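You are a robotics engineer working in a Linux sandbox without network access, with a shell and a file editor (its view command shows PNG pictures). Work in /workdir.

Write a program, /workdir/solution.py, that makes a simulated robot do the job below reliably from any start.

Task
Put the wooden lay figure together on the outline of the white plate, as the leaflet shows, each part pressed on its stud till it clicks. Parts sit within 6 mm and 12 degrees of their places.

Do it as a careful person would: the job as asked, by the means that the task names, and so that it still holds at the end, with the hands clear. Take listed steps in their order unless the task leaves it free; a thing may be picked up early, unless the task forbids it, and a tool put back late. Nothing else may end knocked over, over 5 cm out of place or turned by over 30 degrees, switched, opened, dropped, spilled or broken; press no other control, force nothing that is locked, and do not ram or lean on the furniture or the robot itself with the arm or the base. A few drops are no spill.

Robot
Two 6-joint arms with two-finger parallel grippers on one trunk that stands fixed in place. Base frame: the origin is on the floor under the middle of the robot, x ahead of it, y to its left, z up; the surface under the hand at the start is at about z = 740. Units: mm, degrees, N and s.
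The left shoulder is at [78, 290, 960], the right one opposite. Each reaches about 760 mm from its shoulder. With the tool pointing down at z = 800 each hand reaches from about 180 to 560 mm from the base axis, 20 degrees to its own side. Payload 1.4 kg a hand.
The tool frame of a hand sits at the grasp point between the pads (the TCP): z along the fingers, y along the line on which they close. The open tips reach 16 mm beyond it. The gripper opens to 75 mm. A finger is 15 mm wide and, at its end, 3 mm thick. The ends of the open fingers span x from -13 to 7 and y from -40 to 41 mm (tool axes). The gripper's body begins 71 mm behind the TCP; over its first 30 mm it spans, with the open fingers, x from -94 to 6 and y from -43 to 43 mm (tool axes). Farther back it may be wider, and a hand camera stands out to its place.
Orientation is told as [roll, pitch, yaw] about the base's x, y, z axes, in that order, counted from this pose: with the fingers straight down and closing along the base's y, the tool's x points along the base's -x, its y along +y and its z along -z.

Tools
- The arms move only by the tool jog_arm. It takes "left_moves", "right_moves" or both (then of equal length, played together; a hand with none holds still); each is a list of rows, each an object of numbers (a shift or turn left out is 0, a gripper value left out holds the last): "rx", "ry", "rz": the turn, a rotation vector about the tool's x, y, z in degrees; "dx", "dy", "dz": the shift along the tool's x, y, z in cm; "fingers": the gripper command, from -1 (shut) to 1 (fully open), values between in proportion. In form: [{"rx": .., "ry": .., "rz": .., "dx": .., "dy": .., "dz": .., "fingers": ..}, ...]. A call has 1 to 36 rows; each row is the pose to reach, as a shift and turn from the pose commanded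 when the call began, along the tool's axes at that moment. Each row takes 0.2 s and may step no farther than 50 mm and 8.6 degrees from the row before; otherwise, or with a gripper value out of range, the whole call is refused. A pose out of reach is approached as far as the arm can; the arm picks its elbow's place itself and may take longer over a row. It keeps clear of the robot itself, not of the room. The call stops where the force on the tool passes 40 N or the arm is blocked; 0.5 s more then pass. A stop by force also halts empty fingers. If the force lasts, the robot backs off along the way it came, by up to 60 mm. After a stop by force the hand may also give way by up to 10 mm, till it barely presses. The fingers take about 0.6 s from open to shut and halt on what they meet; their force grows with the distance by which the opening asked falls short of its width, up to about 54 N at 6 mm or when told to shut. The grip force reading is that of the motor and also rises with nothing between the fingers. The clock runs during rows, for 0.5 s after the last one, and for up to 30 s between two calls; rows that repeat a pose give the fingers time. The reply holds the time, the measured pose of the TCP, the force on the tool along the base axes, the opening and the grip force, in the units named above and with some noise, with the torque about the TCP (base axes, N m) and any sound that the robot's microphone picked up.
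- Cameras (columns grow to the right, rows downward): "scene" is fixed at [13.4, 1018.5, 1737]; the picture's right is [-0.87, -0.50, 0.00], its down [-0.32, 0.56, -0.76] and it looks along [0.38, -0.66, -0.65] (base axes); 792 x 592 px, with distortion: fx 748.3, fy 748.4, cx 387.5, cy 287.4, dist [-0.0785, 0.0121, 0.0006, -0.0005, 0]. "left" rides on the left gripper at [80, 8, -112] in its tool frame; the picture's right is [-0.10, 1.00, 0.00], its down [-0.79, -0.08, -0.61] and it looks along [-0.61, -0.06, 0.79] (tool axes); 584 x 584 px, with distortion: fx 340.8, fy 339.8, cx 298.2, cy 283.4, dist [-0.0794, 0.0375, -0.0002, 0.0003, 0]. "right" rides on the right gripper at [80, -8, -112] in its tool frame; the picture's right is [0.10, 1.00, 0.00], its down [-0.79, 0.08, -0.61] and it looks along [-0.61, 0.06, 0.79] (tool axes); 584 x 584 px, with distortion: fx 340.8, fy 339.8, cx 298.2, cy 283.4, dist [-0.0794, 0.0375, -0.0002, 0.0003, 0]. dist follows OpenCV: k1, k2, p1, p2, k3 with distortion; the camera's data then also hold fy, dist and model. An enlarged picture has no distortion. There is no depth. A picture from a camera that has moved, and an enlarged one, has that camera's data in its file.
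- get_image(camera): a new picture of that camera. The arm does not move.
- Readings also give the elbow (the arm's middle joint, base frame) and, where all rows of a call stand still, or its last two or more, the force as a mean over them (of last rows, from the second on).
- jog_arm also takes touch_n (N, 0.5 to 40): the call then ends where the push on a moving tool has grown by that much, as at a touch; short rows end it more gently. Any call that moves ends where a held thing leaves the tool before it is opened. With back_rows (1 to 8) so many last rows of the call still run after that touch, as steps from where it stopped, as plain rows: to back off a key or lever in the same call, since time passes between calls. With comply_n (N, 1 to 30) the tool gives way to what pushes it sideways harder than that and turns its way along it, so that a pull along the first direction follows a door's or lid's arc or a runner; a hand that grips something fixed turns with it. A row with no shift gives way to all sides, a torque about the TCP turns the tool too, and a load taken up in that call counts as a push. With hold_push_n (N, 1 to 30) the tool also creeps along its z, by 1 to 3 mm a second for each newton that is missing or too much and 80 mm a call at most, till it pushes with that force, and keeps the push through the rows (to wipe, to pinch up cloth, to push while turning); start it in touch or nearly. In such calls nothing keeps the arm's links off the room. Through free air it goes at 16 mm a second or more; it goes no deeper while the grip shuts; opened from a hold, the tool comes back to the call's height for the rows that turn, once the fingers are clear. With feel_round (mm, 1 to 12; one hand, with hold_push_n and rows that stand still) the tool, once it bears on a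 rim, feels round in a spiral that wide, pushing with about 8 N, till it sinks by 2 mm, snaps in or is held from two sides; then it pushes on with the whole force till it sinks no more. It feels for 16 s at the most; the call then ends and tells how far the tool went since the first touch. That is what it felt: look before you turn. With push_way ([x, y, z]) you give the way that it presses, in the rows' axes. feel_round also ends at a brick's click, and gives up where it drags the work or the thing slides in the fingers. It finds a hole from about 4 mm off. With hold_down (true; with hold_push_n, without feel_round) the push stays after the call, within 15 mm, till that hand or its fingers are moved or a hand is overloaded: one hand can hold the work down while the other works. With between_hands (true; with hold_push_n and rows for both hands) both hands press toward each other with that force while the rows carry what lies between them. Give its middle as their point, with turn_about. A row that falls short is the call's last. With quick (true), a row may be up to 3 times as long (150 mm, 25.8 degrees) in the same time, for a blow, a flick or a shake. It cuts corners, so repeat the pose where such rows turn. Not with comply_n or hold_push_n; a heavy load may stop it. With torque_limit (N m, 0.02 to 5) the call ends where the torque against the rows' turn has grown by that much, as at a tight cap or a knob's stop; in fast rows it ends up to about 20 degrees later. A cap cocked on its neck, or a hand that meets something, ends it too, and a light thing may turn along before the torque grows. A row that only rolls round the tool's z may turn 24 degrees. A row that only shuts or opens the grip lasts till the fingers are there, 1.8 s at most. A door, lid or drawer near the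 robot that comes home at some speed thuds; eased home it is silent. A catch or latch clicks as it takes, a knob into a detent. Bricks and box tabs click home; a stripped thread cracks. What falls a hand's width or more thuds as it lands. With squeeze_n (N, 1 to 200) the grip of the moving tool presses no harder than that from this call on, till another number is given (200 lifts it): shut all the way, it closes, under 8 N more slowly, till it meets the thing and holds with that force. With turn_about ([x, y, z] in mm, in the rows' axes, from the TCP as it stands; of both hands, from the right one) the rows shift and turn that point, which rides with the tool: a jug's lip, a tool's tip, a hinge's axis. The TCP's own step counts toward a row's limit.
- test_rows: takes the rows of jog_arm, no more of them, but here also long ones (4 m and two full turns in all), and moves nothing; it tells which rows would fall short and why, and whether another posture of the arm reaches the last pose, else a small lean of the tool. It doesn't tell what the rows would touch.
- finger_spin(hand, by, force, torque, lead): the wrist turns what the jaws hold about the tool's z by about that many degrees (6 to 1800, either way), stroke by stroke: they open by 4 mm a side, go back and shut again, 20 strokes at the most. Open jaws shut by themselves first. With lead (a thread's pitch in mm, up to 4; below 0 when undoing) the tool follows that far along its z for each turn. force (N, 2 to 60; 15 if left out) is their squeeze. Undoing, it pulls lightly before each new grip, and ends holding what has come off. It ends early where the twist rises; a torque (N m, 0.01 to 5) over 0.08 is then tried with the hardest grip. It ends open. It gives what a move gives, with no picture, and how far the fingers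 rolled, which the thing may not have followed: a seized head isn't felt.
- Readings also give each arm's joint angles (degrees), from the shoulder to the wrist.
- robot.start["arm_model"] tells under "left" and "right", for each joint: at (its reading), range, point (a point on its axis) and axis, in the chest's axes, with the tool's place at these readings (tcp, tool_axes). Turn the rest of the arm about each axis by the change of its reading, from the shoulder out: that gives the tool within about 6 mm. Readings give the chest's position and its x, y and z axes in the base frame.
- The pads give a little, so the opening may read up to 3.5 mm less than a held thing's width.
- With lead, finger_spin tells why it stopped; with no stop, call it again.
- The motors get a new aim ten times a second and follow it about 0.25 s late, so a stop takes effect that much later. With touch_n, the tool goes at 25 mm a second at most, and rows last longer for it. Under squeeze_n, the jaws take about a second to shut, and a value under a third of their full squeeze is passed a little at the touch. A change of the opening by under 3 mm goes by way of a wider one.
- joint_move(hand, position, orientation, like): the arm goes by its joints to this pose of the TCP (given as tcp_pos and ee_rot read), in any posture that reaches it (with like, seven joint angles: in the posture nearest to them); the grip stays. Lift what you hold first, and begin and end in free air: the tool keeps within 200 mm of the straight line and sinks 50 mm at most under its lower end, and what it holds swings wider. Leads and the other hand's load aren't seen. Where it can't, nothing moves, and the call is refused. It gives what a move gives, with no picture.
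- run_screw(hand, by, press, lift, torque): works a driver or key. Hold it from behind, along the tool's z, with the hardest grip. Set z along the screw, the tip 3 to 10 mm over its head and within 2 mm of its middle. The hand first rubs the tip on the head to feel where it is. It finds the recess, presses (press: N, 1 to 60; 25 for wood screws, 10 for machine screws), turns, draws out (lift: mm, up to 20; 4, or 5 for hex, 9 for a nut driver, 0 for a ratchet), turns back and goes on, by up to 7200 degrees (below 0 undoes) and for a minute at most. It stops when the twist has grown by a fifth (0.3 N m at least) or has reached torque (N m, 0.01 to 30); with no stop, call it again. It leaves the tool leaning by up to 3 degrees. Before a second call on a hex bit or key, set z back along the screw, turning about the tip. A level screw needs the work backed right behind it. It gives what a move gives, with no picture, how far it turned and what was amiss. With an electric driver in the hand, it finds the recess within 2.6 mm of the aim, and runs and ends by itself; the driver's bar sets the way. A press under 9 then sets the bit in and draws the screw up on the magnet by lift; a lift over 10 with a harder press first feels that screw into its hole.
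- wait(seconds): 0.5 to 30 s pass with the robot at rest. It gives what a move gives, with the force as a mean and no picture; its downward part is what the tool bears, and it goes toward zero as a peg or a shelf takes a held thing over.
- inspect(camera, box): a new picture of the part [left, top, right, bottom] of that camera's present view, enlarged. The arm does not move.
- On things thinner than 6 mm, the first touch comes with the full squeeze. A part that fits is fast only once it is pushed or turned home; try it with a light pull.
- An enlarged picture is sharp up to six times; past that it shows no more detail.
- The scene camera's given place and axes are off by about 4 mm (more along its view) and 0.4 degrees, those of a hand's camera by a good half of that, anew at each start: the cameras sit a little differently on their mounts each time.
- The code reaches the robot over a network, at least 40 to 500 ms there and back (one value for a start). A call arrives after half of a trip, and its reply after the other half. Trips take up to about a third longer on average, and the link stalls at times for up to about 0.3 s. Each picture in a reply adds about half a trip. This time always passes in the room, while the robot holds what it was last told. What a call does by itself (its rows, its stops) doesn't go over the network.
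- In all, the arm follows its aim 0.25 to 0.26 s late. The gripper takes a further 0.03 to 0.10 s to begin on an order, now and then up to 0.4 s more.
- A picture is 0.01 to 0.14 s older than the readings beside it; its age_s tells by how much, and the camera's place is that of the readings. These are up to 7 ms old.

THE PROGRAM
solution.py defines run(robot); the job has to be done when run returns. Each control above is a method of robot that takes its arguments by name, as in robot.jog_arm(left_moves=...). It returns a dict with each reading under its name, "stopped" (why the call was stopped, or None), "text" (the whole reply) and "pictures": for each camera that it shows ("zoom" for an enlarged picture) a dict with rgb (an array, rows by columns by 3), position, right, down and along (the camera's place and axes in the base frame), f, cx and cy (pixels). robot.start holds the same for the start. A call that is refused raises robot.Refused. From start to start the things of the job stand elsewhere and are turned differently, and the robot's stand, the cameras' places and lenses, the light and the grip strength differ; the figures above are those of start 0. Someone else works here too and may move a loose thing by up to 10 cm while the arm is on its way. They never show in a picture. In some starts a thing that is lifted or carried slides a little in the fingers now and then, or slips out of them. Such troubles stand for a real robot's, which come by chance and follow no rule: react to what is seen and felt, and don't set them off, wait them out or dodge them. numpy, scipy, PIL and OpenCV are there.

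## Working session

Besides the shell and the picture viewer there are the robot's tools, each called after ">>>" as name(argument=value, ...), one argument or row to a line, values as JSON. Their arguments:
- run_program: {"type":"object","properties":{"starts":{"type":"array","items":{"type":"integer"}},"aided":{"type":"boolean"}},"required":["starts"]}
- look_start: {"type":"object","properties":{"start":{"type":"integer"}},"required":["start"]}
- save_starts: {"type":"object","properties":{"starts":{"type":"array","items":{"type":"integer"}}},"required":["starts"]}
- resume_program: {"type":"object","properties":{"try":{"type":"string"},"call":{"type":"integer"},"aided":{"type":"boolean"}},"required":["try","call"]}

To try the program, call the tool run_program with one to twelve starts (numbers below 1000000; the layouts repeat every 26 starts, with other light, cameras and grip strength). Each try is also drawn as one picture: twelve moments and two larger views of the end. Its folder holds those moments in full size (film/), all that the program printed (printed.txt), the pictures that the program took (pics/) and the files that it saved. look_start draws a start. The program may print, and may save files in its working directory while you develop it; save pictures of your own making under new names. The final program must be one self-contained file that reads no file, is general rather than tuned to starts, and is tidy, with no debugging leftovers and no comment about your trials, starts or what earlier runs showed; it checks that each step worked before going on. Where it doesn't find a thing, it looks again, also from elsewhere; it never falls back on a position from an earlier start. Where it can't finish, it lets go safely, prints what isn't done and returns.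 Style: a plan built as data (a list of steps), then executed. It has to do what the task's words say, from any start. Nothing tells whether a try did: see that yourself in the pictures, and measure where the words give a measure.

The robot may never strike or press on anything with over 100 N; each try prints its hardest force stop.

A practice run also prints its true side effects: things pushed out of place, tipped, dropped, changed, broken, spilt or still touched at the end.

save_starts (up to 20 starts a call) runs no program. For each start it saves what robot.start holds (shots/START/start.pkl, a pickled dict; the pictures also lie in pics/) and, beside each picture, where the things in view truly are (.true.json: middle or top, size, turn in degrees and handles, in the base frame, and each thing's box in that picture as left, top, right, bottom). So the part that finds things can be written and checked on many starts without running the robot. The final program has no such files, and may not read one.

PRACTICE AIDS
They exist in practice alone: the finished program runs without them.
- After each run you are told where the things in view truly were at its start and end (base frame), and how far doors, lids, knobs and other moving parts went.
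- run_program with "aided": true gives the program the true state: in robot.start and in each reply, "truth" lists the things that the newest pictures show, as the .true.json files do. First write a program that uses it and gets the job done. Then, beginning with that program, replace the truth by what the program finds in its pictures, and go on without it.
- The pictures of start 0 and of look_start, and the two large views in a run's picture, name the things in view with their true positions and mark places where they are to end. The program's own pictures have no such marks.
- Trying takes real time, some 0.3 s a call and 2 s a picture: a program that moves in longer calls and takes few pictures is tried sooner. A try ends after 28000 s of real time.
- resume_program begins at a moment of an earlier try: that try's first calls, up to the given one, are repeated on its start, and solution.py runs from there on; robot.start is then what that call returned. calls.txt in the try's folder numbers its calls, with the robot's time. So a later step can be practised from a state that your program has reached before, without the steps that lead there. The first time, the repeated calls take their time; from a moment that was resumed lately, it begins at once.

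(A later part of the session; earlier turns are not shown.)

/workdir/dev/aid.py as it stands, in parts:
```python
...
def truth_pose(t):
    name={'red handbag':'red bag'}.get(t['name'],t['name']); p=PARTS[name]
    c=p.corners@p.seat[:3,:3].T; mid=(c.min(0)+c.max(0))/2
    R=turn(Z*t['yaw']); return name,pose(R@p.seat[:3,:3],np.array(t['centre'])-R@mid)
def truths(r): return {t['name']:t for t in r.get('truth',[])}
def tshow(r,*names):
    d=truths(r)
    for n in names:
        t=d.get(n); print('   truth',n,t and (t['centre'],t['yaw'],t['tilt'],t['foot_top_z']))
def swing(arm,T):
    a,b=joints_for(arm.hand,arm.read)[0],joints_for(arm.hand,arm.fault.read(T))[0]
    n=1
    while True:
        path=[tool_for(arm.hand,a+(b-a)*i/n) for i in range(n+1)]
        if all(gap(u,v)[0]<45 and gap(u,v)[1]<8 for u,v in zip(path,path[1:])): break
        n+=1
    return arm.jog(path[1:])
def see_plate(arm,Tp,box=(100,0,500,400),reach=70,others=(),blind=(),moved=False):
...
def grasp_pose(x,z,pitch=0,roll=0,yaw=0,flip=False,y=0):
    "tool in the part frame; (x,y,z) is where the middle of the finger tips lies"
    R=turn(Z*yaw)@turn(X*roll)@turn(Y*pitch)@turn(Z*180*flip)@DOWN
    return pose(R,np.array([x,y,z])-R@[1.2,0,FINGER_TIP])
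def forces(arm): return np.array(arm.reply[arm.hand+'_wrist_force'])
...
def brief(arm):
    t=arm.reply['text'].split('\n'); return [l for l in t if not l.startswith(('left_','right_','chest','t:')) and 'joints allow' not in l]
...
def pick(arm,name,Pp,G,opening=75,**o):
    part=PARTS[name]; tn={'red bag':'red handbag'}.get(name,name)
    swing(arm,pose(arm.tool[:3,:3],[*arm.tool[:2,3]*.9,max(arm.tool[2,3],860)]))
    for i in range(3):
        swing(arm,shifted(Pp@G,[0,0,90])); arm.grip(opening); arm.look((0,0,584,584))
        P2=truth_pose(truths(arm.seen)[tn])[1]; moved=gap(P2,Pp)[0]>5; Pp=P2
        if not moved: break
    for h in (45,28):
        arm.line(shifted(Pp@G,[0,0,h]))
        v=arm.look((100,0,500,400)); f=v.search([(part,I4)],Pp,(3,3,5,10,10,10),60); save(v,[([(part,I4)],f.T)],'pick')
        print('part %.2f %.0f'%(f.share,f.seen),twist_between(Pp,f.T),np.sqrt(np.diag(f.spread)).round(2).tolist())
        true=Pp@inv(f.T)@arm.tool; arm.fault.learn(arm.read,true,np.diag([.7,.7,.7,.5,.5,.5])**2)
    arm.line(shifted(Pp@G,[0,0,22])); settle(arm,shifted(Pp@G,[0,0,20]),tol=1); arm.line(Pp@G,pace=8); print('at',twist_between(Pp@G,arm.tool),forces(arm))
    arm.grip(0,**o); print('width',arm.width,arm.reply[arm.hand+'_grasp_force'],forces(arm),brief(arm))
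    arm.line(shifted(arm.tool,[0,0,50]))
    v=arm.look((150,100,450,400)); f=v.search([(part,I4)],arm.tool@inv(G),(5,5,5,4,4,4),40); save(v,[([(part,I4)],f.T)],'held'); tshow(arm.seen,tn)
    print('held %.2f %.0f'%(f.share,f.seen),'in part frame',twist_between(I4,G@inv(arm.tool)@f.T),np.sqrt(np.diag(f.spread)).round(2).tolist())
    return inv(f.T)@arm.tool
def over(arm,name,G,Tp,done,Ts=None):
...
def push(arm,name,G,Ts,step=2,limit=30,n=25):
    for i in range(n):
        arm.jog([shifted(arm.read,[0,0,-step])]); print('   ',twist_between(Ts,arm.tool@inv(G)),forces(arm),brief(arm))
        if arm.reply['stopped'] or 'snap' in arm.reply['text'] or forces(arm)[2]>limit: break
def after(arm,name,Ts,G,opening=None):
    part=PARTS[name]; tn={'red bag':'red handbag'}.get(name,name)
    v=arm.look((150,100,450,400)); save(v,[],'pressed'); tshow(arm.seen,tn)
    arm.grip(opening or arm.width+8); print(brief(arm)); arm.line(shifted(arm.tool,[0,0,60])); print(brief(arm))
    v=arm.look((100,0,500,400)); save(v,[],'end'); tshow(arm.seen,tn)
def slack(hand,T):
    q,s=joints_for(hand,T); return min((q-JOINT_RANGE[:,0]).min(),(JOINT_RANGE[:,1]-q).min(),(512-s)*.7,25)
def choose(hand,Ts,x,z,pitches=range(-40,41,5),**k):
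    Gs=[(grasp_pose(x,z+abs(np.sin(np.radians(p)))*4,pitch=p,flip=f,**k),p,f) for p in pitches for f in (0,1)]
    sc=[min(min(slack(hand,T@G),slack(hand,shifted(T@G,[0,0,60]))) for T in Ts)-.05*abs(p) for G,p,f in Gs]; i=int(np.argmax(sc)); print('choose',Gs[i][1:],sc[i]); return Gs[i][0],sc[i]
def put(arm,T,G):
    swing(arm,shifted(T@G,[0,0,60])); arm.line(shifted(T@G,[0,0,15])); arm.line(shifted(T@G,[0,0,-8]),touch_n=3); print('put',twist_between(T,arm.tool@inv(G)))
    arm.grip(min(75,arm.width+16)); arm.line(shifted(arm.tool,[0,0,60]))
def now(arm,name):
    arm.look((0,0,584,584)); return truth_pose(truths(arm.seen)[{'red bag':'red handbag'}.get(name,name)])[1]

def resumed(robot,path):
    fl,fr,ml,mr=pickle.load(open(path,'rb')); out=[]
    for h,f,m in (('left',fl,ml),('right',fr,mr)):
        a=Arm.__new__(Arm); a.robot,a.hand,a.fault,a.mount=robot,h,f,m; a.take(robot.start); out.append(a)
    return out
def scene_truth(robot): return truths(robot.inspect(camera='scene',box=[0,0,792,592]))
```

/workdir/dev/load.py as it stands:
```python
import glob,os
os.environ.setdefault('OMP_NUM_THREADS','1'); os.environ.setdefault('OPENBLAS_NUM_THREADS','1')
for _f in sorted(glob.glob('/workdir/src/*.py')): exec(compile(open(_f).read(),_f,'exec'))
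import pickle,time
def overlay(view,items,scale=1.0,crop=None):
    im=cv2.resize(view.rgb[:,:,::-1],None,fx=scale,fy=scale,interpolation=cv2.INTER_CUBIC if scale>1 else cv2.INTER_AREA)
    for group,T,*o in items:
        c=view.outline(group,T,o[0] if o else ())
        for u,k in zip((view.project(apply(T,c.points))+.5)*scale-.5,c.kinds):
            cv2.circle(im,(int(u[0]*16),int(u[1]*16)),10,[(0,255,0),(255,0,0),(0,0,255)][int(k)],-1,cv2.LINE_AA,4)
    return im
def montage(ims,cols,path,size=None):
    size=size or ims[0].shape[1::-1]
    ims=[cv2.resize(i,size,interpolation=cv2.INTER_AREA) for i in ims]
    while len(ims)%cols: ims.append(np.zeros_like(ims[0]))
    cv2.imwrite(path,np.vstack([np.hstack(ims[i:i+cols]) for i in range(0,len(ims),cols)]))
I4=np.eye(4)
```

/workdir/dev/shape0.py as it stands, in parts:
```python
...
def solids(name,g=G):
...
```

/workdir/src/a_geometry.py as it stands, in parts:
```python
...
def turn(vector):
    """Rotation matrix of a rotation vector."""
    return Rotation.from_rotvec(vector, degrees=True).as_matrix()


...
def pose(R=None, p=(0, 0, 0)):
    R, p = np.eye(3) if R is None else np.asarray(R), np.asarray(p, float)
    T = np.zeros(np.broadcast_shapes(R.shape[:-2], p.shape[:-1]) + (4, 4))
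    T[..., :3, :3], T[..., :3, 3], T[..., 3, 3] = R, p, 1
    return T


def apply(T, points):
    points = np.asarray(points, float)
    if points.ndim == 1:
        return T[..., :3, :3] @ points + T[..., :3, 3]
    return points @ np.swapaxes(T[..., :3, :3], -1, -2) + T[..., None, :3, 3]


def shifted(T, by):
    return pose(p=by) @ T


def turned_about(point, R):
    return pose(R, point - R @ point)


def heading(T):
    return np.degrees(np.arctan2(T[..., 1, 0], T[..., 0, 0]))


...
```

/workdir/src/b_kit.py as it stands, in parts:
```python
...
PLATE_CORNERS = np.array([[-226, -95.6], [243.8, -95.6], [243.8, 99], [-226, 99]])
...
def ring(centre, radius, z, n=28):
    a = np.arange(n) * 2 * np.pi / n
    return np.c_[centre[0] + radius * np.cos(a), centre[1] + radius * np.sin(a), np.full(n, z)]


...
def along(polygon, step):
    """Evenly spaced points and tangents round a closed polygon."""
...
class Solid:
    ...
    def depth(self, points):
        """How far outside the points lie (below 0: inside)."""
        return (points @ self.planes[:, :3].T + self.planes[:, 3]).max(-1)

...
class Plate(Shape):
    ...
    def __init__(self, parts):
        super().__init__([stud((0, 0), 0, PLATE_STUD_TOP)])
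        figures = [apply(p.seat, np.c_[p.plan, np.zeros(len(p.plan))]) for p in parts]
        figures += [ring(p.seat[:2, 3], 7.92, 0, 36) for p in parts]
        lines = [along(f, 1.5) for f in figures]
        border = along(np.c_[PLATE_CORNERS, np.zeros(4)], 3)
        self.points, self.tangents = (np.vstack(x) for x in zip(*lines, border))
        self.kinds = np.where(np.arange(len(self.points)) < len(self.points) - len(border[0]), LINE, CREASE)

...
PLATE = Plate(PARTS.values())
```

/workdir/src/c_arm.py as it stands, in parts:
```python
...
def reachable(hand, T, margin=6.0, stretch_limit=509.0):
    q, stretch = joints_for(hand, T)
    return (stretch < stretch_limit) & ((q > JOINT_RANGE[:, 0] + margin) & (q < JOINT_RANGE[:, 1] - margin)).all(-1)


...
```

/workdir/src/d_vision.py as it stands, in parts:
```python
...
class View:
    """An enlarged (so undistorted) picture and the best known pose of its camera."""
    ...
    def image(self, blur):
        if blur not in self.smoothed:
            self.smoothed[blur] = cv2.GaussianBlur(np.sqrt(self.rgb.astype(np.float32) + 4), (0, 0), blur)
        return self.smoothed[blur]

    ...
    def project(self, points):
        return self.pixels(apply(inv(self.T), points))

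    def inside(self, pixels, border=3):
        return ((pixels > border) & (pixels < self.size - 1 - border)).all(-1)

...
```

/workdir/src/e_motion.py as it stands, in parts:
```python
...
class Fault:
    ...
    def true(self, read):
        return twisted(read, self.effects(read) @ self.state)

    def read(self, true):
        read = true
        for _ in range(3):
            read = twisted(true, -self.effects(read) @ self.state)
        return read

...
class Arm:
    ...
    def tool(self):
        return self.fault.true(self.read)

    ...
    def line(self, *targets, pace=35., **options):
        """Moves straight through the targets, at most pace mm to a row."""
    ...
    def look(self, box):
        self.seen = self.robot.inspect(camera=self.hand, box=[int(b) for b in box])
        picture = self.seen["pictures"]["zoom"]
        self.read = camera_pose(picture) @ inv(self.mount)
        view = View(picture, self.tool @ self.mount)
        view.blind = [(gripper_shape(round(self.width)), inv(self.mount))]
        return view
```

View /workdir/tmp/p0.png

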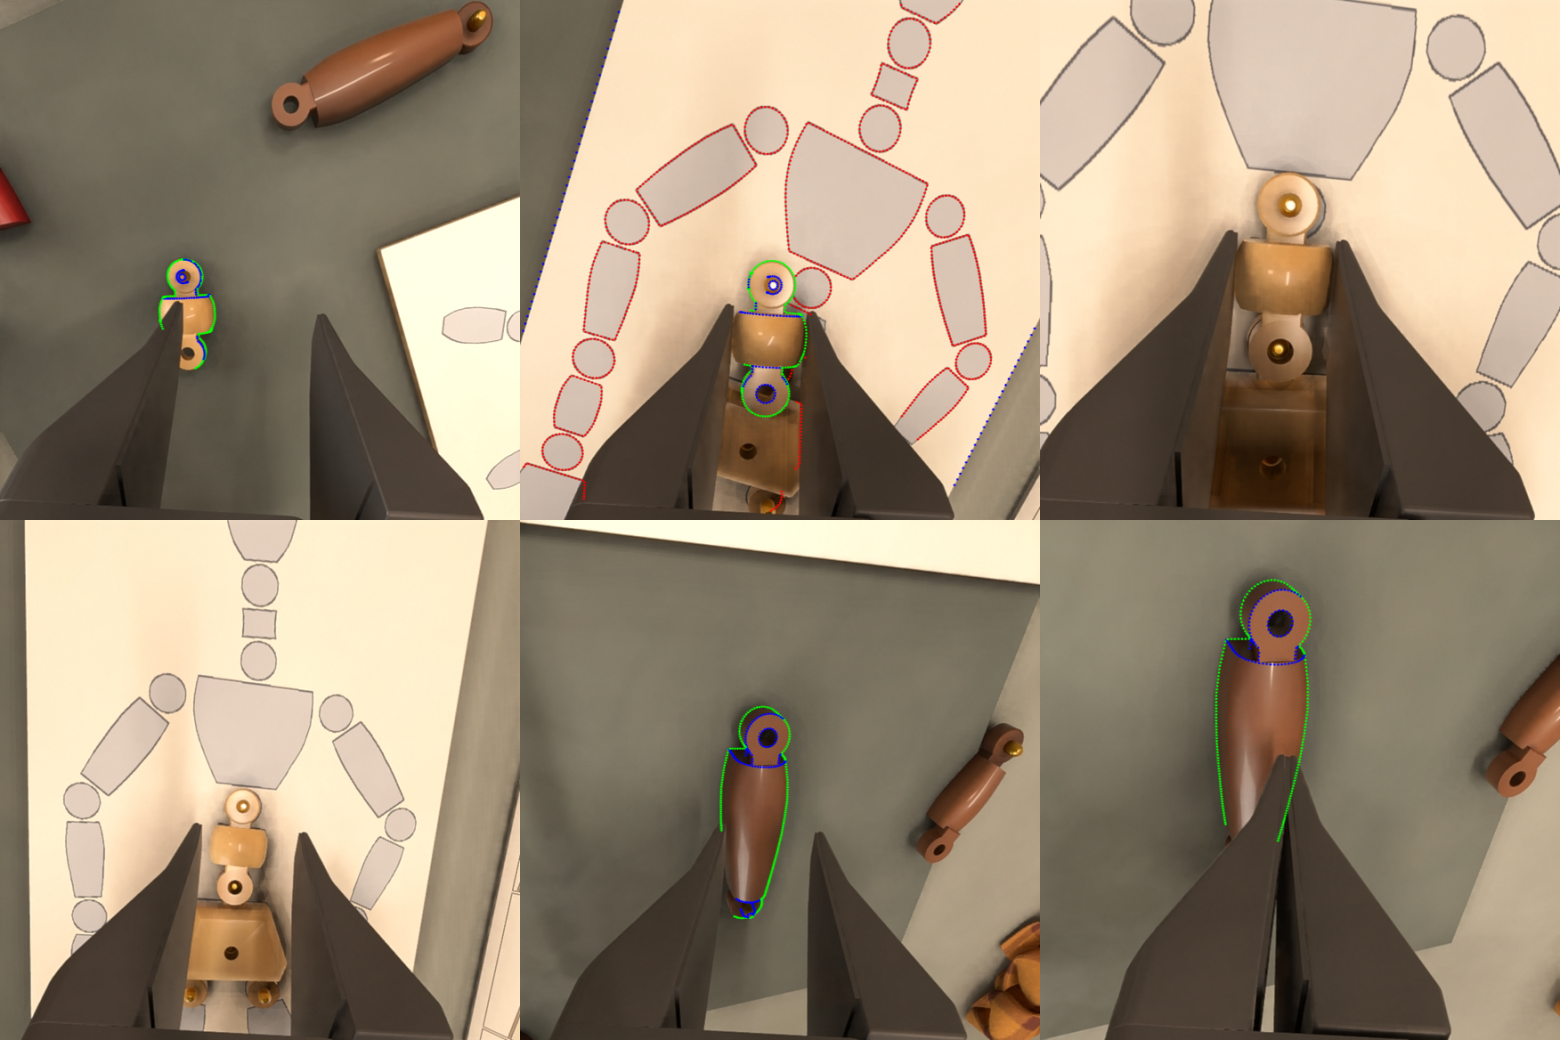

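```bash
cd /workdir; cat > tmp/feas.py <<'EOF'
import sys; sys.path.insert(0,'dev')
from aid import *
def hmap(parts):
    gx,gy=np.meshgrid(np.arange(-350,350.),np.arange(-200,200.),indexing='ij'); H=np.zeros(gx.shape,np.float32)
    for p in parts:
        c=apply(p.seat,p.corners); k=(gx>=c[:,0].min()-1)&(gx<=c[:,0].max()+1)&(gy>=c[:,1].min()-1)&(gy<=c[:,1].max()+1)
        P=apply(inv(p.seat),np.c_[gx[k],gy[k],0*gx[k]])
        for s in p.solids:
            n=s.planes; a=P@n[:,:3].T+n[:,3]; t=-a/(n[:,2]+1e-9)
            top=np.where(n[:,2]+1e-9>0,t,99).min(1); bot=np.where(n[:,2]+1e-9<0,t,-99).max(1)
            H[k]=np.maximum(H[k],np.where(top>=bot,top,0))
    return cv2.dilate(H,cv2.getStructuringElement(cv2.MORPH_ELLIPSE,(5,5)))
def gpts(w,extra):
    pts=[]
    for z in np.r_[16:-13:-2,-16:-72:-5]:
        x0,x1,y0,y1=[np.interp(-z,-FINGER[:,0],FINGER[:,i]) for i in (1,2,3,4)]
        for x in (x0,x1):
            for y in np.linspace(y0,y1+extra,4): pts+=[[x,w/2+y,z],[x,-w/2-y,z]]
    pts+=[[x,y,z] for x in (-96,8) for y in (-46,46) for z in (-66,-101)]+[[x,y,z] for x in (70,100) for y in (-20,20) for z in (-100,-130)]
    return np.array(pts)
names=list(PARTS); res={}
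for i,n in enumerate(names):
    p=PARTS[n]; H=hmap([PARTS[m] for m in names[:i]]); cands=[]
    for fam in ('body','eye'):
        if fam=='body':
            if p.kind=='chest': continue
            if p.kind=='pelvis': sites=[(6,0,54,3)]
            else:
                h=p.plan[9:][::-1]; sl=np.gradient(h[:,1],h[:,0]); sites=[(x,0,2*w,3) for (x,w),s in zip(h[1:-1],sl[1:-1]) if abs(s)<.2]
        else:
            if p.kind=='pelvis': continue
            sites=[(0,y,16,9.5) for y in (-30,-15,0,15,30)]
        for x,yaw,w,z in sites:
            P=gpts(w,2.5)
            for pitch in range(-50,51,5):
                for flip in (0,1):
                    G=grasp_pose(x,z+5*abs(np.sin(np.radians(pitch))),pitch=pitch,yaw=yaw,flip=flip); Q=apply(p.seat@G,P)
                    ij=np.clip(np.round(Q[:,:2]+[350,200]).astype(int),0,[699,399])
                    if (Q[:,2]-H[ij[:,0],ij[:,1]]).min()<1.5: continue
                    if fam=='eye':
                        Q=apply(G,gpts(w+1,2.5))
                        if p.solids[0].depth(Q).min()<1.5: continue
                    cands.append((fam,p.seat@G,pitch,flip,yaw))
    res[n]=cands
pickle.dump(res,open('tmp/feas.pkl','wb'))
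for yaw in (-90,):
  for py in (-100,0,60):
    print('plate y',py,'yaw',yaw)
    for n in names:
        row=[]
        for fam in ('body','eye'):
            c=[c for c in res[n] if c[0]==fam]
            for hand in SIDE:
                best=0
                if c:
                    Gs=np.array([x[1] for x in c])
                    for px in range(380,720,5):
                        T=pose(turn(Z*yaw),[px,py,758])@Gs
                        if (reachable(hand,T,8,503)&reachable(hand,shifted(T,[0,0,30]),8,505)).any(): best=px
                row.append(best)
        print('  ',n.ljust(16),row)
EOF
python tmp/feas.py
```

```text
plate y -100 yaw -90
   wooden pelvis    [535, 585, 0, 0]
   wooden waist     [550, 595, 490, 530]
   wooden chest     [0, 0, 485, 510]
   wooden neck      [595, 525, 590, 430]
   wooden head      [600, 535, 595, 520]
   dark thigh       [490, 525, 420, 525]
   pale thigh       [495, 640, 440, 610]
   dark shin        [395, 555, 0, 555]
   pale shin        [455, 615, 390, 620]
   dark foot        [0, 565, 0, 540]
   pale foot        [0, 665, 0, 660]
   dark upper arm   [600, 430, 0, 385]
   pale upper arm   [525, 715, 0, 690]
   dark forearm     [420, 565, 0, 0]
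   pale forearm     [640, 635, 0, 640]
   dark hand        [490, 475, 435, 515]
   pale hand        [600, 655, 610, 700]
   red bag          [545, 650, 585, 650]
plate y 0 yaw -90
   wooden pelvis    [575, 575, 0, 0]
   wooden waist     [570, 570, 540, 475]
   wooden chest     [0, 0, 535, 440]
   wooden neck      [595, 465, 595, 0]
   wooden head      [595, 475, 595, 455]
   dark thigh       [555, 495, 495, 495]
   pale thigh       [550, 645, 515, 590]
   dark shin        [465, 570, 0, 565]
   pale shin        [535, 630, 495, 630]
   dark foot        [420, 530, 0, 525]
   pale foot        [425, 690, 485, 685]
   dark upper arm   [630, 0, 0, 0]
   pale upper arm   [605, 690, 605, 640]
   dark forearm     [445, 535, 0, 0]
   pale forearm     [665, 615, 0, 615]
   dark hand        [535, 455, 465, 495]
   pale hand        [640, 645, 645, 680]
   red bag          [610, 645, 630, 640]
plate y 60 yaw -90
   wooden pelvis    [585, 560, 0, 0]
   wooden waist     [575, 545, 555, 420]
   wooden chest     [0, 0, 555, 0]
   wooden neck      [590, 415, 590, 0]
   wooden head      [580, 420, 585, 400]
   dark thigh       [575, 485, 520, 470]
   pale thigh       [565, 635, 540, 565]
   dark shin        [490, 575, 0, 560]
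   pale shin        [565, 635, 535, 625]
   dark foot        [475, 510, 420, 510]
   pale foot        [475, 695, 530, 685]
   dark upper arm   [635, 0, 0, 0]
   pale upper arm   [655, 650, 650, 595]
   dark forearm     [465, 510, 0, 0]
   pale forearm     [670, 590, 0, 585]
   dark hand        [550, 440, 475, 475]
   pale hand        [650, 630, 660, 660]
   red bag          [630, 635, 645, 625]
```

```bash
cd /workdir; cat >> dev/aid.py <<'EOF'
_jog=Arm.jog
def _logged(self,*a,**k):
    r=_jog(self,*a,**k)
    odd=[l for l in brief(self) if not l.startswith('stops so far')]
    if odd: print('   !!',r['t'],self.hand,odd)
    return r
Arm.jog=_logged
def seatgrasp(hand,name,Tp,Pp=None,fam=None,off=0):
    res=pickle.load(open('/workdir/tmp/feas.pkl','rb'))[name]; p=PARTS[name]; best=[]
    for f,Gs,pitch,flip,yaw in res:
        if fam and f!=fam: continue
        G=inv(p.seat)@Gs; Ts=[Tp@p.seat@pose(turn(Z*off))]+([Pp] if Pp is not None else [])
        best.append((min(min(slack(hand,T@G),slack(hand,shifted(T@G,[0,0,60]))) for T in Ts)-.05*abs(pitch),f,pitch,flip,yaw,G))
    b=max(best,key=lambda b:b[0]); print('seatgrasp',b[:5],b[5][:3,3]); return b[5],b[0]
def staged(arm,arm2,name,Pp,Tp,spot,x,z,fam=None,off=0):
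    best=[]
    import io,contextlib
    with contextlib.redirect_stdout(io.StringIO()):
        for a in range(-180,180,20):
            S=pose(turn(Z*a),[0,0,749]); S=shifted(S,[*(spot-apply(S,PARTS[name].middle)[:2]),0])
            G1,s1=choose(arm.hand,[Pp,S],x,z,pitches=range(-30,31,10)); G2,s2=seatgrasp(arm2.hand,name,Tp,S,fam,off); best.append((min(s1,s2)+.1*(s1+s2),S,G1,s1,s2))
    b=max(best,key=lambda b:b[0]); print('staged',heading(b[1]),b[3:]); return b[1],b[2]
def park(arm): swing(arm,pose(arm.tool[:3,:3],[*arm.tool[:2,3]*.9,max(arm.tool[2,3],860)])); swing(arm,pose(DOWN,[250,450*SIDE[arm.hand],960]))
EOF
cat > solution.py <<'EOF'
import sys; sys.path.insert(0,'/workdir/dev')
from aid import *
def run(robot):
    L,R=resumed(robot,'/workdir/runs/011_start8/faults.pkl')
    Tp=pose(turn(-90*Z),[534,7,758]); done=['wooden pelvis']
    see_plate(R,Tp,moved=True); print(truths(R.seen).get('lay figure work board'))
    R.line(shifted(R.tool,[-30,0,40]))
    name='wooden waist'; Pp=truth_pose(scene_truth(robot)[name])[1]
    S,G=staged(R,R,name,Pp,Tp,[450,-310],18,3,'body',8)
    G=pick(R,name,Pp,G,45); put(R,S,G); Pp=now(R,name)
    G,_=seatgrasp('right',name,Tp,Pp,'body',8); G=pick(R,name,Pp,G,45)
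    G=over(R,name,G,Tp,done,Tp@PARTS[name].seat@pose(turn(Z*8))); Ts=Tp@PARTS[name].seat@pose(turn(Z*8))
    push(R,name,G,Ts,step=1,limit=20,n=30)
    R.look((0,0,584,584)); tshow(R.seen,name,'wooden pelvis')
    for a in (-4,-4,-4):
        R.line(turned_about(Ts[:3,3],turn(Z*a))@R.tool); R.look((0,0,584,584)); print(forces(R),R.reply['right_wrist_torque']); tshow(R.seen,name,'wooden pelvis')
    for i in range(3):
        R.jog([shifted(R.read,[0,0,4])]); R.look((0,0,584,584)); print(forces(R)); tshow(R.seen,name,'wooden pelvis')
    R.jog([shifted(R.read,[0,0,-10])])
    after(R,name,Ts,G); tshow(R.seen,'wooden pelvis'); done.append(name)
    park(R)
    pickle.dump((L.fault,R.fault,L.mount,R.mount),open('faults.pkl','wb'))
EOF
sed -i "s/forces(arm),brief(arm))$/forces(arm))/" dev/aid.py; python -c "import solution"
```

```text
(no output)
```

>>> resume_program(
  try="011_start8",
  call=89,
  aided=true,
)

```text
start 8: the program ran to its end; ended at 235 s after 89 calls; force stops 0; side effects: none; picture: runs/013_start8/film.png
truly, at the start (base frame, mm): wooden pelvis middle [517.0, -426.0, 759.0], turned 16.0 degrees; wooden waist middle [433.0, -337.0, 758.0], turned -16.0 degrees; wooden chest middle [562.0, 310.0, 760.0], turned -179.0 degrees; wooden neck middle [496.0, 441.0, 757.0], turned 67.0 degrees; wooden head middle [345.0, 313.0, 760.0], turned 34.0 degrees; pale thigh middle [419.0, 421.0, 759.0], turned 141.0 degrees; pale shin middle [352.0, 86.0, 758.0], turned -177.0 degrees; pale foot middle [297.0, 398.0, 757.0], turned -169.0 degrees; pale upper arm middle [577.0, 412.0, 758.0], turned -159.0 degrees; pale forearm middle [345.0, 25.0, 757.0], turned 38.0 degrees; pale hand middle [352.0, 145.0, 757.0], turned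 -180.0 degrees; dark thigh middle [365.0, -220.0, 759.0], turned 74.0 degrees; dark shin middle [263.0, -341.0, 749.0], turned -87.0 degrees; dark foot middle [360.0, -45.0, 757.0], turned 164.0 degrees; dark upper arm middle [352.0, -105.0, 758.0], turned 141.0 degrees; dark forearm middle [628.0, -323.0, 757.0], turned 82.0 degrees
truly, at the end (base frame, mm): wooden pelvis middle [532.0, 6.0, 768.0], turned -89.0 degrees; wooden waist middle [533.0, 51.0, 768.0], turned -93.0 degrees; wooden chest middle [562.0, 310.0, 760.0], turned -179.0 degrees; wooden neck middle [496.0, 441.0, 757.0], turned 67.0 degrees; wooden head middle [345.0, 314.0, 760.0], turned 34.0 degrees; pale thigh middle [419.0, 422.0, 759.0], turned 141.0 degrees; pale shin middle [352.0, 86.0, 758.0], turned -177.0 degrees; pale foot middle [297.0, 399.0, 757.0], turned -169.0 degrees; pale upper arm middle [577.0, 412.0, 758.0], turned -159.0 degrees; pale forearm middle [345.0, 25.0, 757.0], turned 38.0 degrees; pale hand middle [352.0, 145.0, 757.0], turned -180.0 degrees; dark thigh middle [365.0, -220.0, 759.0], turned 74.0 degrees; dark shin middle [263.0, -341.0, 749.0], turned -87.0 degrees; dark foot middle [360.0, -45.0, 757.0], turned 164.0 degrees; dark upper arm middle [352.0, -105.0, 758.0], turned 141.0 degrees; dark forearm middle [628.0, -323.0, 757.0], turned 82.0 degrees
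1226 off [-0.  -0.1  0.   0.2 -0.8  0.5]
15.3 part 0.76 [ 0.7 -0.  -1.6 -1.8 -2.6 16.5]
   settle [[-2.9, -0.6, -3.3], [1.6, 1.1, 2.6], [-1.2, -0.7, -2.6], [1.5, 0.6, 2.0], [-1.5, -1.2, -1.9]]
  plate share 0.87 seen 1112 off [-0.   0.   0.1 -0.6  0.2  0.2]
10.3 part 0.44 [ 1.8  2.5 -0.2 -3.5 -0.8  6.6]
   settle [[3.5, 0.8, 2.2], [-1.9, -0.7, -2.9], [0.4, 0.7, 3.3], [-0.1, -0.3, 0.7]]
    [ 1.8  2.3 -0.2  0.2 -0.8  7.2] [ 2.   0.8 -0.9]
    [ 1.8  2.4 -0.2  0.3 -1.   6.9] [-0.8 -0.2 -0.6]
    [ 1.8  2.4 -0.2 -0.2 -1.1  5.3] [-0.3  0.5 -0.7]
    [ 1.9  2.  -0.1  1.5  0.1  7.7] [-2.6 -0.6  0.3]
    [ 1.9  2.1 -0.1  1.4  0.7  6.6] [-2.8 -1.1  0.5]
    [ 1.8  2.3 -0.2  0.  -0.3  2.6] [-1.5 -0.3 -0.4]
    [ 1.9  2.2 -0.1 -0.3  0.3  1.8] [ 4.2  1.  -0.8]
    [ 1.9  2.2 -0.1  0.1  0.5  2. ] [ 1.6  0.1 -0.1]
    [ 1.9  2.2 -0.2  0.5 -0.2  1.3] [-2.4 -1.2  1. ]
   !! 211.1 right ['heard: snap']
    [ 1.8  2.1 -0.1  0.3 -0.8 -1. ] [ 0.9  1.2 -1.3]
   truth wooden waist ([530.0, 52.0, 768.0], -82.0, 1, [758.0, 778.0])
   truth wooden pelvis ([532.0, 7.0, 768.0], -89.0, 0, [758.0, 778.0])
   !! 213.2 right ['heard: pop']
[ 4.   0.9 -0.1] [0.01, 0.0, 0.0]
   truth wooden waist ([531.0, 52.0, 768.0], -84.0, 1, [758.0, 777.0])
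   truth wooden pelvis ([532.0, 7.0, 768.0], -89.0, 0, [758.0, 778.0])
[ 3.4  0.5 -0.4] [-0.01, 0.0, -0.01]
   truth wooden waist ([532.0, 52.0, 768.0], -88.0, 1, [758.0, 777.0])
   truth wooden pelvis ([532.0, 7.0, 768.0], -89.0, 0, [758.0, 778.0])
[ 2.5 -0.1  0.7] [0.01, -0.03, 0.0]
   truth wooden waist ([533.0, 52.0, 768.0], -92.0, 0, [758.0, 777.0])
   truth wooden pelvis ([532.0, 7.0, 768.0], -89.0, 0, [758.0, 778.0])
   !! 219.1 right ['heard: snap']
[ 1.5  0.1 -1.7]
   truth wooden waist ([533.0, 52.0, 768.0], -92.0, 0, [758.0, 777.0])
   truth wooden pelvis ([532.0, 6.0, 768.0], -89.0, 0, [758.0, 778.0])
   !! 221.0 right ['heard: pop']
[ 0.2  0.9 -1.5]
   truth wooden waist ([533.0, 52.0, 770.0], -92.0, 0, [760.0, 780.0])
   truth wooden pelvis ([532.0, 6.0, 768.0], -89.0, 0, [758.0, 778.0])
[-2.2 -1.6 -0.8]
   truth wooden waist ([534.0, 52.0, 777.0], -92.0, 1, [767.0, 787.0])
   truth wooden pelvis ([532.0, 6.0, 768.0], -89.0, 0, [758.0, 778.0])
   truth wooden waist ([535.0, 53.0, 775.0], -92.0, 1, [765.0, 784.0])
['stops so far: 1, the hardest at 40 N']
['stops so far: 1, the hardest at 40 N']
   truth wooden waist ([533.0, 51.0, 768.0], -93.0, 2, [758.0, 779.0])
   truth wooden pelvis ([532.0, 6.0, 768.0], -89.0, 0, [758.0, 778.0])
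```

```bash
cd /workdir/runs/013_start8; grep -v settle printed.txt | head -50 | cut -c1-170
```

```text
  plate share 0.83 seen 2172 off [-0.1  0.1 -0.3  5.6  7.8  0.5]
  plate now [528.3  -0.8 758. ] -89.72189140905715
None
staged -80.0 (np.float64(23.164697992934876), np.float64(13.299327616777742))
part 0.84 354 [ 0.2 -1.7  0.6  2.4 -1.7 -1.5] [0.49, 0.47, 0.18, 0.16, 0.05, 0.35]
part 0.84 354 [ 0.3 -1.4  0.5  3.  -1.2 -0.8] [0.47, 0.44, 0.16, 0.15, 0.05, 0.3]
at [-0.3 -0.2  0.1  1.  -1.2  2.1] [0.3 0.1 0.3]
width 24.5 50.3 [ 0.2 -0.1  0.3]
   truth wooden waist ([435.0, -341.0, 807.0], -16.0, 0, [797.0, 816.0])
held 0.77 286 in part frame [-0.6  0.7  0.4 -2.3  3.4 -1.4] [0.34, 0.29, 0.13, 0.12, 0.04, 0.2]
   !! 140.7 right ["stopped in row 1 (right hand): the force on the tool changed by as much as was asked; the commanded pose now lies on the row's line, as far along as t
put [-0.2  0.  -0.   1.1 -0.  -2.7]
seatgrasp (np.float64(13.299327616777742), 'body', -50, 0, 0) [ 4.4 -0.  18. ]
part 0.79 268 [ 1.1  0.3  0.8 -1.5  1.6 -2.5] [0.22, 0.4, 0.27, 0.11, 0.41, 0.19]
part 0.79 267 [ 1.  -0.2  0.7  0.1  1.2 -1.3] [0.21, 0.37, 0.31, 0.11, 0.39, 0.15]
at [-0.1 -0.3 -0.1  1.2 -0.3 -1.1] [-0.5  1.3  0.8]
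width 22.4 50.3 [0.4 0.6 2.7]
   truth wooden waist ([447.0, -311.0, 805.0], 103.0, 2, [795.0, 815.0])
held 0.61 206 in part frame [-1.2  1.3  3.4  3.6 -4.  -1.2] [0.21, 0.35, 0.45, 0.13, 0.43, 0.07]
  plate share 0.97 seen 1503 off [-0.  -0.4 -0.4  0.8  0.8  2.8]
  plate now [527.7  -1.7 758. ] -89.3064796499104
  plate share 0.91 seen 1438 off [ 0.  -0.3  0.1 -2.   0.8  1.5]
25.3 part 0.56 [ 3.7 -1.3 -2.7 -2.8  2.2 26.2]
  plate share 0.91 seen 1226 off [-0.  -0.1  0.   0.2 -0.8  0.5]
15.3 part 0.76 [ 0.7 -0.  -1.6 -1.8 -2.6 16.5]
  plate share 0.87 seen 1112 off [-0.   0.   0.1 -0.6  0.2  0.2]
10.3 part 0.44 [ 1.8  2.5 -0.2 -3.5 -0.8  6.6]
    [ 1.8  2.3 -0.2  0.2 -0.8  7.2] [ 2.   0.8 -0.9]
    [ 1.8  2.4 -0.2  0.3 -1.   6.9] [-0.8 -0.2 -0.6]
    [ 1.8  2.4 -0.2 -0.2 -1.1  5.3] [-0.3  0.5 -0.7]
    [ 1.9  2.  -0.1  1.5  0.1  7.7] [-2.6 -0.6  0.3]
    [ 1.9  2.1 -0.1  1.4  0.7  6.6] [-2.8 -1.1  0.5]
    [ 1.8  2.3 -0.2  0.  -0.3  2.6] [-1.5 -0.3 -0.4]
    [ 1.9  2.2 -0.1 -0.3  0.3  1.8] [ 4.2  1.  -0.8]
    [ 1.9  2.2 -0.1  0.1  0.5  2. ] [ 1.6  0.1 -0.1]
    [ 1.9  2.2 -0.2  0.5 -0.2  1.3] [-2.4 -1.2  1. ]
   !! 211.1 right ['heard: snap']
    [ 1.8  2.1 -0.1  0.3 -0.8 -1. ] [ 0.9  1.2 -1.3]
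   truth wooden waist ([530.0, 52.0, 768.0], -82.0, 1, [758.0, 778.0])
   truth wooden pelvis ([532.0, 7.0, 768.0], -89.0, 0, [758.0, 778.0])
   !! 213.2 right ['heard: pop']
[ 4.   0.9 -0.1] [0.01, 0.0, 0.0]
   truth wooden waist ([531.0, 52.0, 768.0], -84.0, 1, [758.0, 777.0])
   truth wooden pelvis ([532.0, 7.0, 768.0], -89.0, 0, [758.0, 778.0])
[ 3.4  0.5 -0.4] [-0.01, 0.0, -0.01]
   truth wooden waist ([532.0, 52.0, 768.0], -88.0, 1, [758.0, 777.0])
   truth wooden pelvis ([532.0, 7.0, 768.0], -89.0, 0, [758.0, 778.0])
[ 2.5 -0.1  0.7] [0.01, -0.03, 0.0]
   truth wooden waist ([533.0, 52.0, 768.0], -92.0, 0, [758.0, 777.0])
   truth wooden pelvis ([532.0, 7.0, 768.0], -89.0, 0, [758.0, 778.0])
```

```bash
cd /workdir; python - <<'EOF'
import sys; sys.path.insert(0,'dev')
from aid import *
D=pickle.load(open('runs/006_start3/shots.pkl','rb'))
print(type(D), len(D))
for d in (D if isinstance(D,list) else D.items()): 
    print(type(d), d.keys() if isinstance(d,dict) else (d[0],type(d[1])))
import json
for s in range(13):
    for f in sorted(glob.glob(f'shots/{s}/pics/*.true.json')):
        d=json.load(open(f))
        for t in d['things']:
            if 'wooden' not in t['name'] and 'pale' not in t['name'] and 'dark' not in t['name'] and 'bag' not in t['name']: print(s,f[-20:],{k:v for k,v in t.items() if k!='box'})
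EOF
```

```text
<class 'dict'> 2
<class 'tuple'> ('shots', <class 'list'>)
<class 'tuple'> ('c', <class 'numpy.ndarray'>)
```

```bash
cd /workdir; cat > src/f_plate.py <<'EOF'
# ------------------------------------------------------------------------------------------ finding the plate

TABLE_TOP, BOARD_TOP, PLATE_TOP = 740.0, 749.0, 758.0


def level_pose(x, y, z, angle):
    return pose(turn(Z * angle), [x, y, z])


def plate_guesses(view, count=3):
    """Likely poses of the plate: its printed figure is matched to the picture as seen from above."""
    cell, origin = 4., np.array([150., -550])
    grid = np.stack(np.meshgrid(np.arange(200), np.arange(275)), -1) * cell + origin
    pixels = view.project(np.concatenate([grid, np.full((275, 200, 1), PLATE_TOP)], -1))
    grey = cv2.remap(view.image(1.).min(2), pixels.astype(np.float32), None, cv2.INTER_LINEAR)
    white = np.percentile(grey[view.inside(pixels)], 98)
    above = np.clip((grey / white - .6) / .35, 0, 1).astype(np.float32)

    def bands(picture):
        return cv2.GaussianBlur(picture, (0, 0), 1) - .85 * cv2.GaussianBlur(picture, (0, 0), 4)

    above, guesses = cv2.copyMakeBorder(bands(above), *[70] * 4, cv2.BORDER_CONSTANT), []
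    for angle in range(-180, 180, 3):
        drawing = np.zeros((141, 141), np.float32)
        for figure, shade in [(np.c_[PLATE_CORNERS, np.zeros(4)], 1.)] + [(f, .6) for f in PLATE.figures]:
            corners = (figure @ turn(Z * angle).T)[:, :2] / cell + 70
            cv2.fillPoly(drawing, [(corners * 16).astype(np.int32)], shade, shift=4)
        _, score, _, at = cv2.minMaxLoc(cv2.matchTemplate(above, bands(drawing), cv2.TM_CCORR))
        guesses.append((score, level_pose(*(origin + cell * np.array(at)), PLATE_TOP, angle)))
    best = []
    for _, T in sorted(guesses, key=lambda g: -g[0]):
        if all(gap(T, other)[0] > 20 or gap(T, other)[1] > 8 for other in best):
            best.append(T)
    return best[:count]
EOF
python - <<'EOF'
s=open('/workdir/src/b_kit.py').read()
s=s.replace("""        figures = [apply(p.seat, np.c_[p.plan, np.zeros(len(p.plan))]) for p in parts]
        figures += [ring(p.seat[:2, 3], 7.92, 0, 36) for p in parts]
        lines = [along(f, 1.5) for f in figures]""","""        self.figures = [apply(p.seat, np.c_[p.plan, np.zeros(len(p.plan))]) for p in parts]
        self.figures += [ring(p.seat[:2, 3], 7.92, 0, 36) for p in parts]
        lines = [along(f, 1.5) for f in self.figures]""")
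open('/workdir/src/b_kit.py','w').write(s)
EOF
cat > tmp/pl0.py <<'EOF'
import sys; sys.path.insert(0,'dev')
from aid import *
ims=[];res={}
for s in range(12):
    D=pickle.load(open(f'runs/006_start{s}/shots.pkl','rb'))['shots']
    sh=D[0]; pic=sh['pic'] if isinstance(sh,dict) and 'pic' in sh else sh
    if s==0: print(type(sh), [type(x) for x in sh] if isinstance(sh,tuple) else sh.keys(), len(D))
    if isinstance(pic,tuple): pic=[x for x in pic if isinstance(x,dict) and 'rgb' in x][0]
    if 'dist' in pic:
        K=np.array([[pic['f'],0,pic['cx']],[0,pic['fy'],pic['cy']],[0,0,1]]); pic=dict(pic,rgb=cv2.undistort(pic['rgb'],K,np.array(pic['dist'])))
    v=View(pic); t=time.time(); gs=plate_guesses(v)
    fs=[v.fit([(PLATE,I4)],T,(.01,.01,3,8,8,.01),(6,4,3,2,2)) for T in gs]
    print(s,'%.1f'%(time.time()-t),[(f.T[:2,3].round(1).tolist(),round(heading(f.T),1).item(),round(float(f.share),2)) for f in fs],v.T[:3,3])
    T=max(fs,key=lambda f:f.share).T; res[s]=T
    g=np.stack(np.meshgrid(np.arange(-750,750,2.),np.arange(400,-380,-2.)),-1); P=apply(T,np.concatenate([g,np.full(g.shape[:2]+(1,),-9.)],-1))
    im=cv2.remap(v.rgb[:,:,::-1],v.project(P).astype(np.float32),None,cv2.INTER_LINEAR)
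    for x in (-550,550): cv2.line(im,(int((x+750)/2),0),(int((x+750)/2),390),(0,255,0),1)
    for y in (100,-250): cv2.line(im,(0,int((400-y)/2)),(750,int((400-y)/2)),(0,255,0),1)
    ims.append(im)
pickle.dump(res,open('tmp/plates.pkl','wb'))
montage(ims,3,'tmp/p0.png',(600,312))
EOF
python tmp/pl0.py
```

```text
<class 'dict'> dict_keys(['kind', 'pic', 'truth']) 5
0 0.4 [([578.3, 95.2], -90.1, 0.89), ([581.9, 78.3], 90.0, 0.25), ([608.2, 93.3], -98.0, 0.14)] [  13.4 1018.5 1737. ]
1 0.4 [([529.4, -92.1], -89.9, 0.79), ([532.9, -111.8], 90.1, 0.23), ([566.0, -104.7], 99.6, 0.14)] [  13.9 -891.3 1926. ]
2 0.4 [([520.9, -6.2], -90.1, 0.84), ([524.3, -23.5], 89.9, 0.23), ([540.7, -9.6], -97.9, 0.13)] [ 317.4  651.  1675. ]
3 0.4 [([679.4, 44.9], -90.0, 0.68), ([683.9, 27.7], 90.3, 0.19), ([696.2, 38.7], -97.7, 0.2)] [ 172.9  551.9 1679.5]
4 0.4 [([567.6, -116.9], 90.0, 0.24), ([563.8, -99.1], -90.0, 0.84), ([565.5, -115.1], 99.1, 0.15)] [ 131.3  415.7 1713. ]
5 0.4 [([630.3, 94.6], -89.9, 0.89), ([633.8, 76.1], 90.1, 0.24), ([639.8, 92.9], -94.4, 0.23)] [ 126.1 -422.5 1753.5]
6 0.4 [([624.4, -101.3], -90.0, 0.43), ([628.0, -120.1], 90.0, 0.27), ([532.7, 436.8], 110.6, 0.18)] [ -327.4 -1314.2  1833.8]
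7 0.4 [([534.4, -11.5], -89.7, 0.72), ([538.0, -29.2], 90.3, 0.28), ([537.2, -25.8], 98.5, 0.18)] [  95.6 1309.5 2116.2]
8 0.4 [([527.2, -3.1], -89.8, 0.8), ([530.8, -21.6], 90.3, 0.24), ([655.2, 123.3], -0.1, 0.2)] [  73.4 -839.7 1919.9]
9 0.4 [([577.6, 44.3], -89.8, 0.82), ([581.0, 26.1], 90.2, 0.25), ([604.1, 33.4], 97.9, 0.15)] [ 309.6 -820.6 1412.2]
10 0.4 [([582.5, -59.9], 89.8, 0.26), ([578.9, -42.2], -90.2, 0.84), ([593.8, -43.1], -95.8, 0.22)] [-334.2  814.7 2248.8]
11 0.4 [([575.4, -7.8], -89.6, 0.81), ([578.8, -26.0], 90.5, 0.23), ([592.3, -13.4], -97.0, 0.15)] [ 117.    10.5 2245.9]
```

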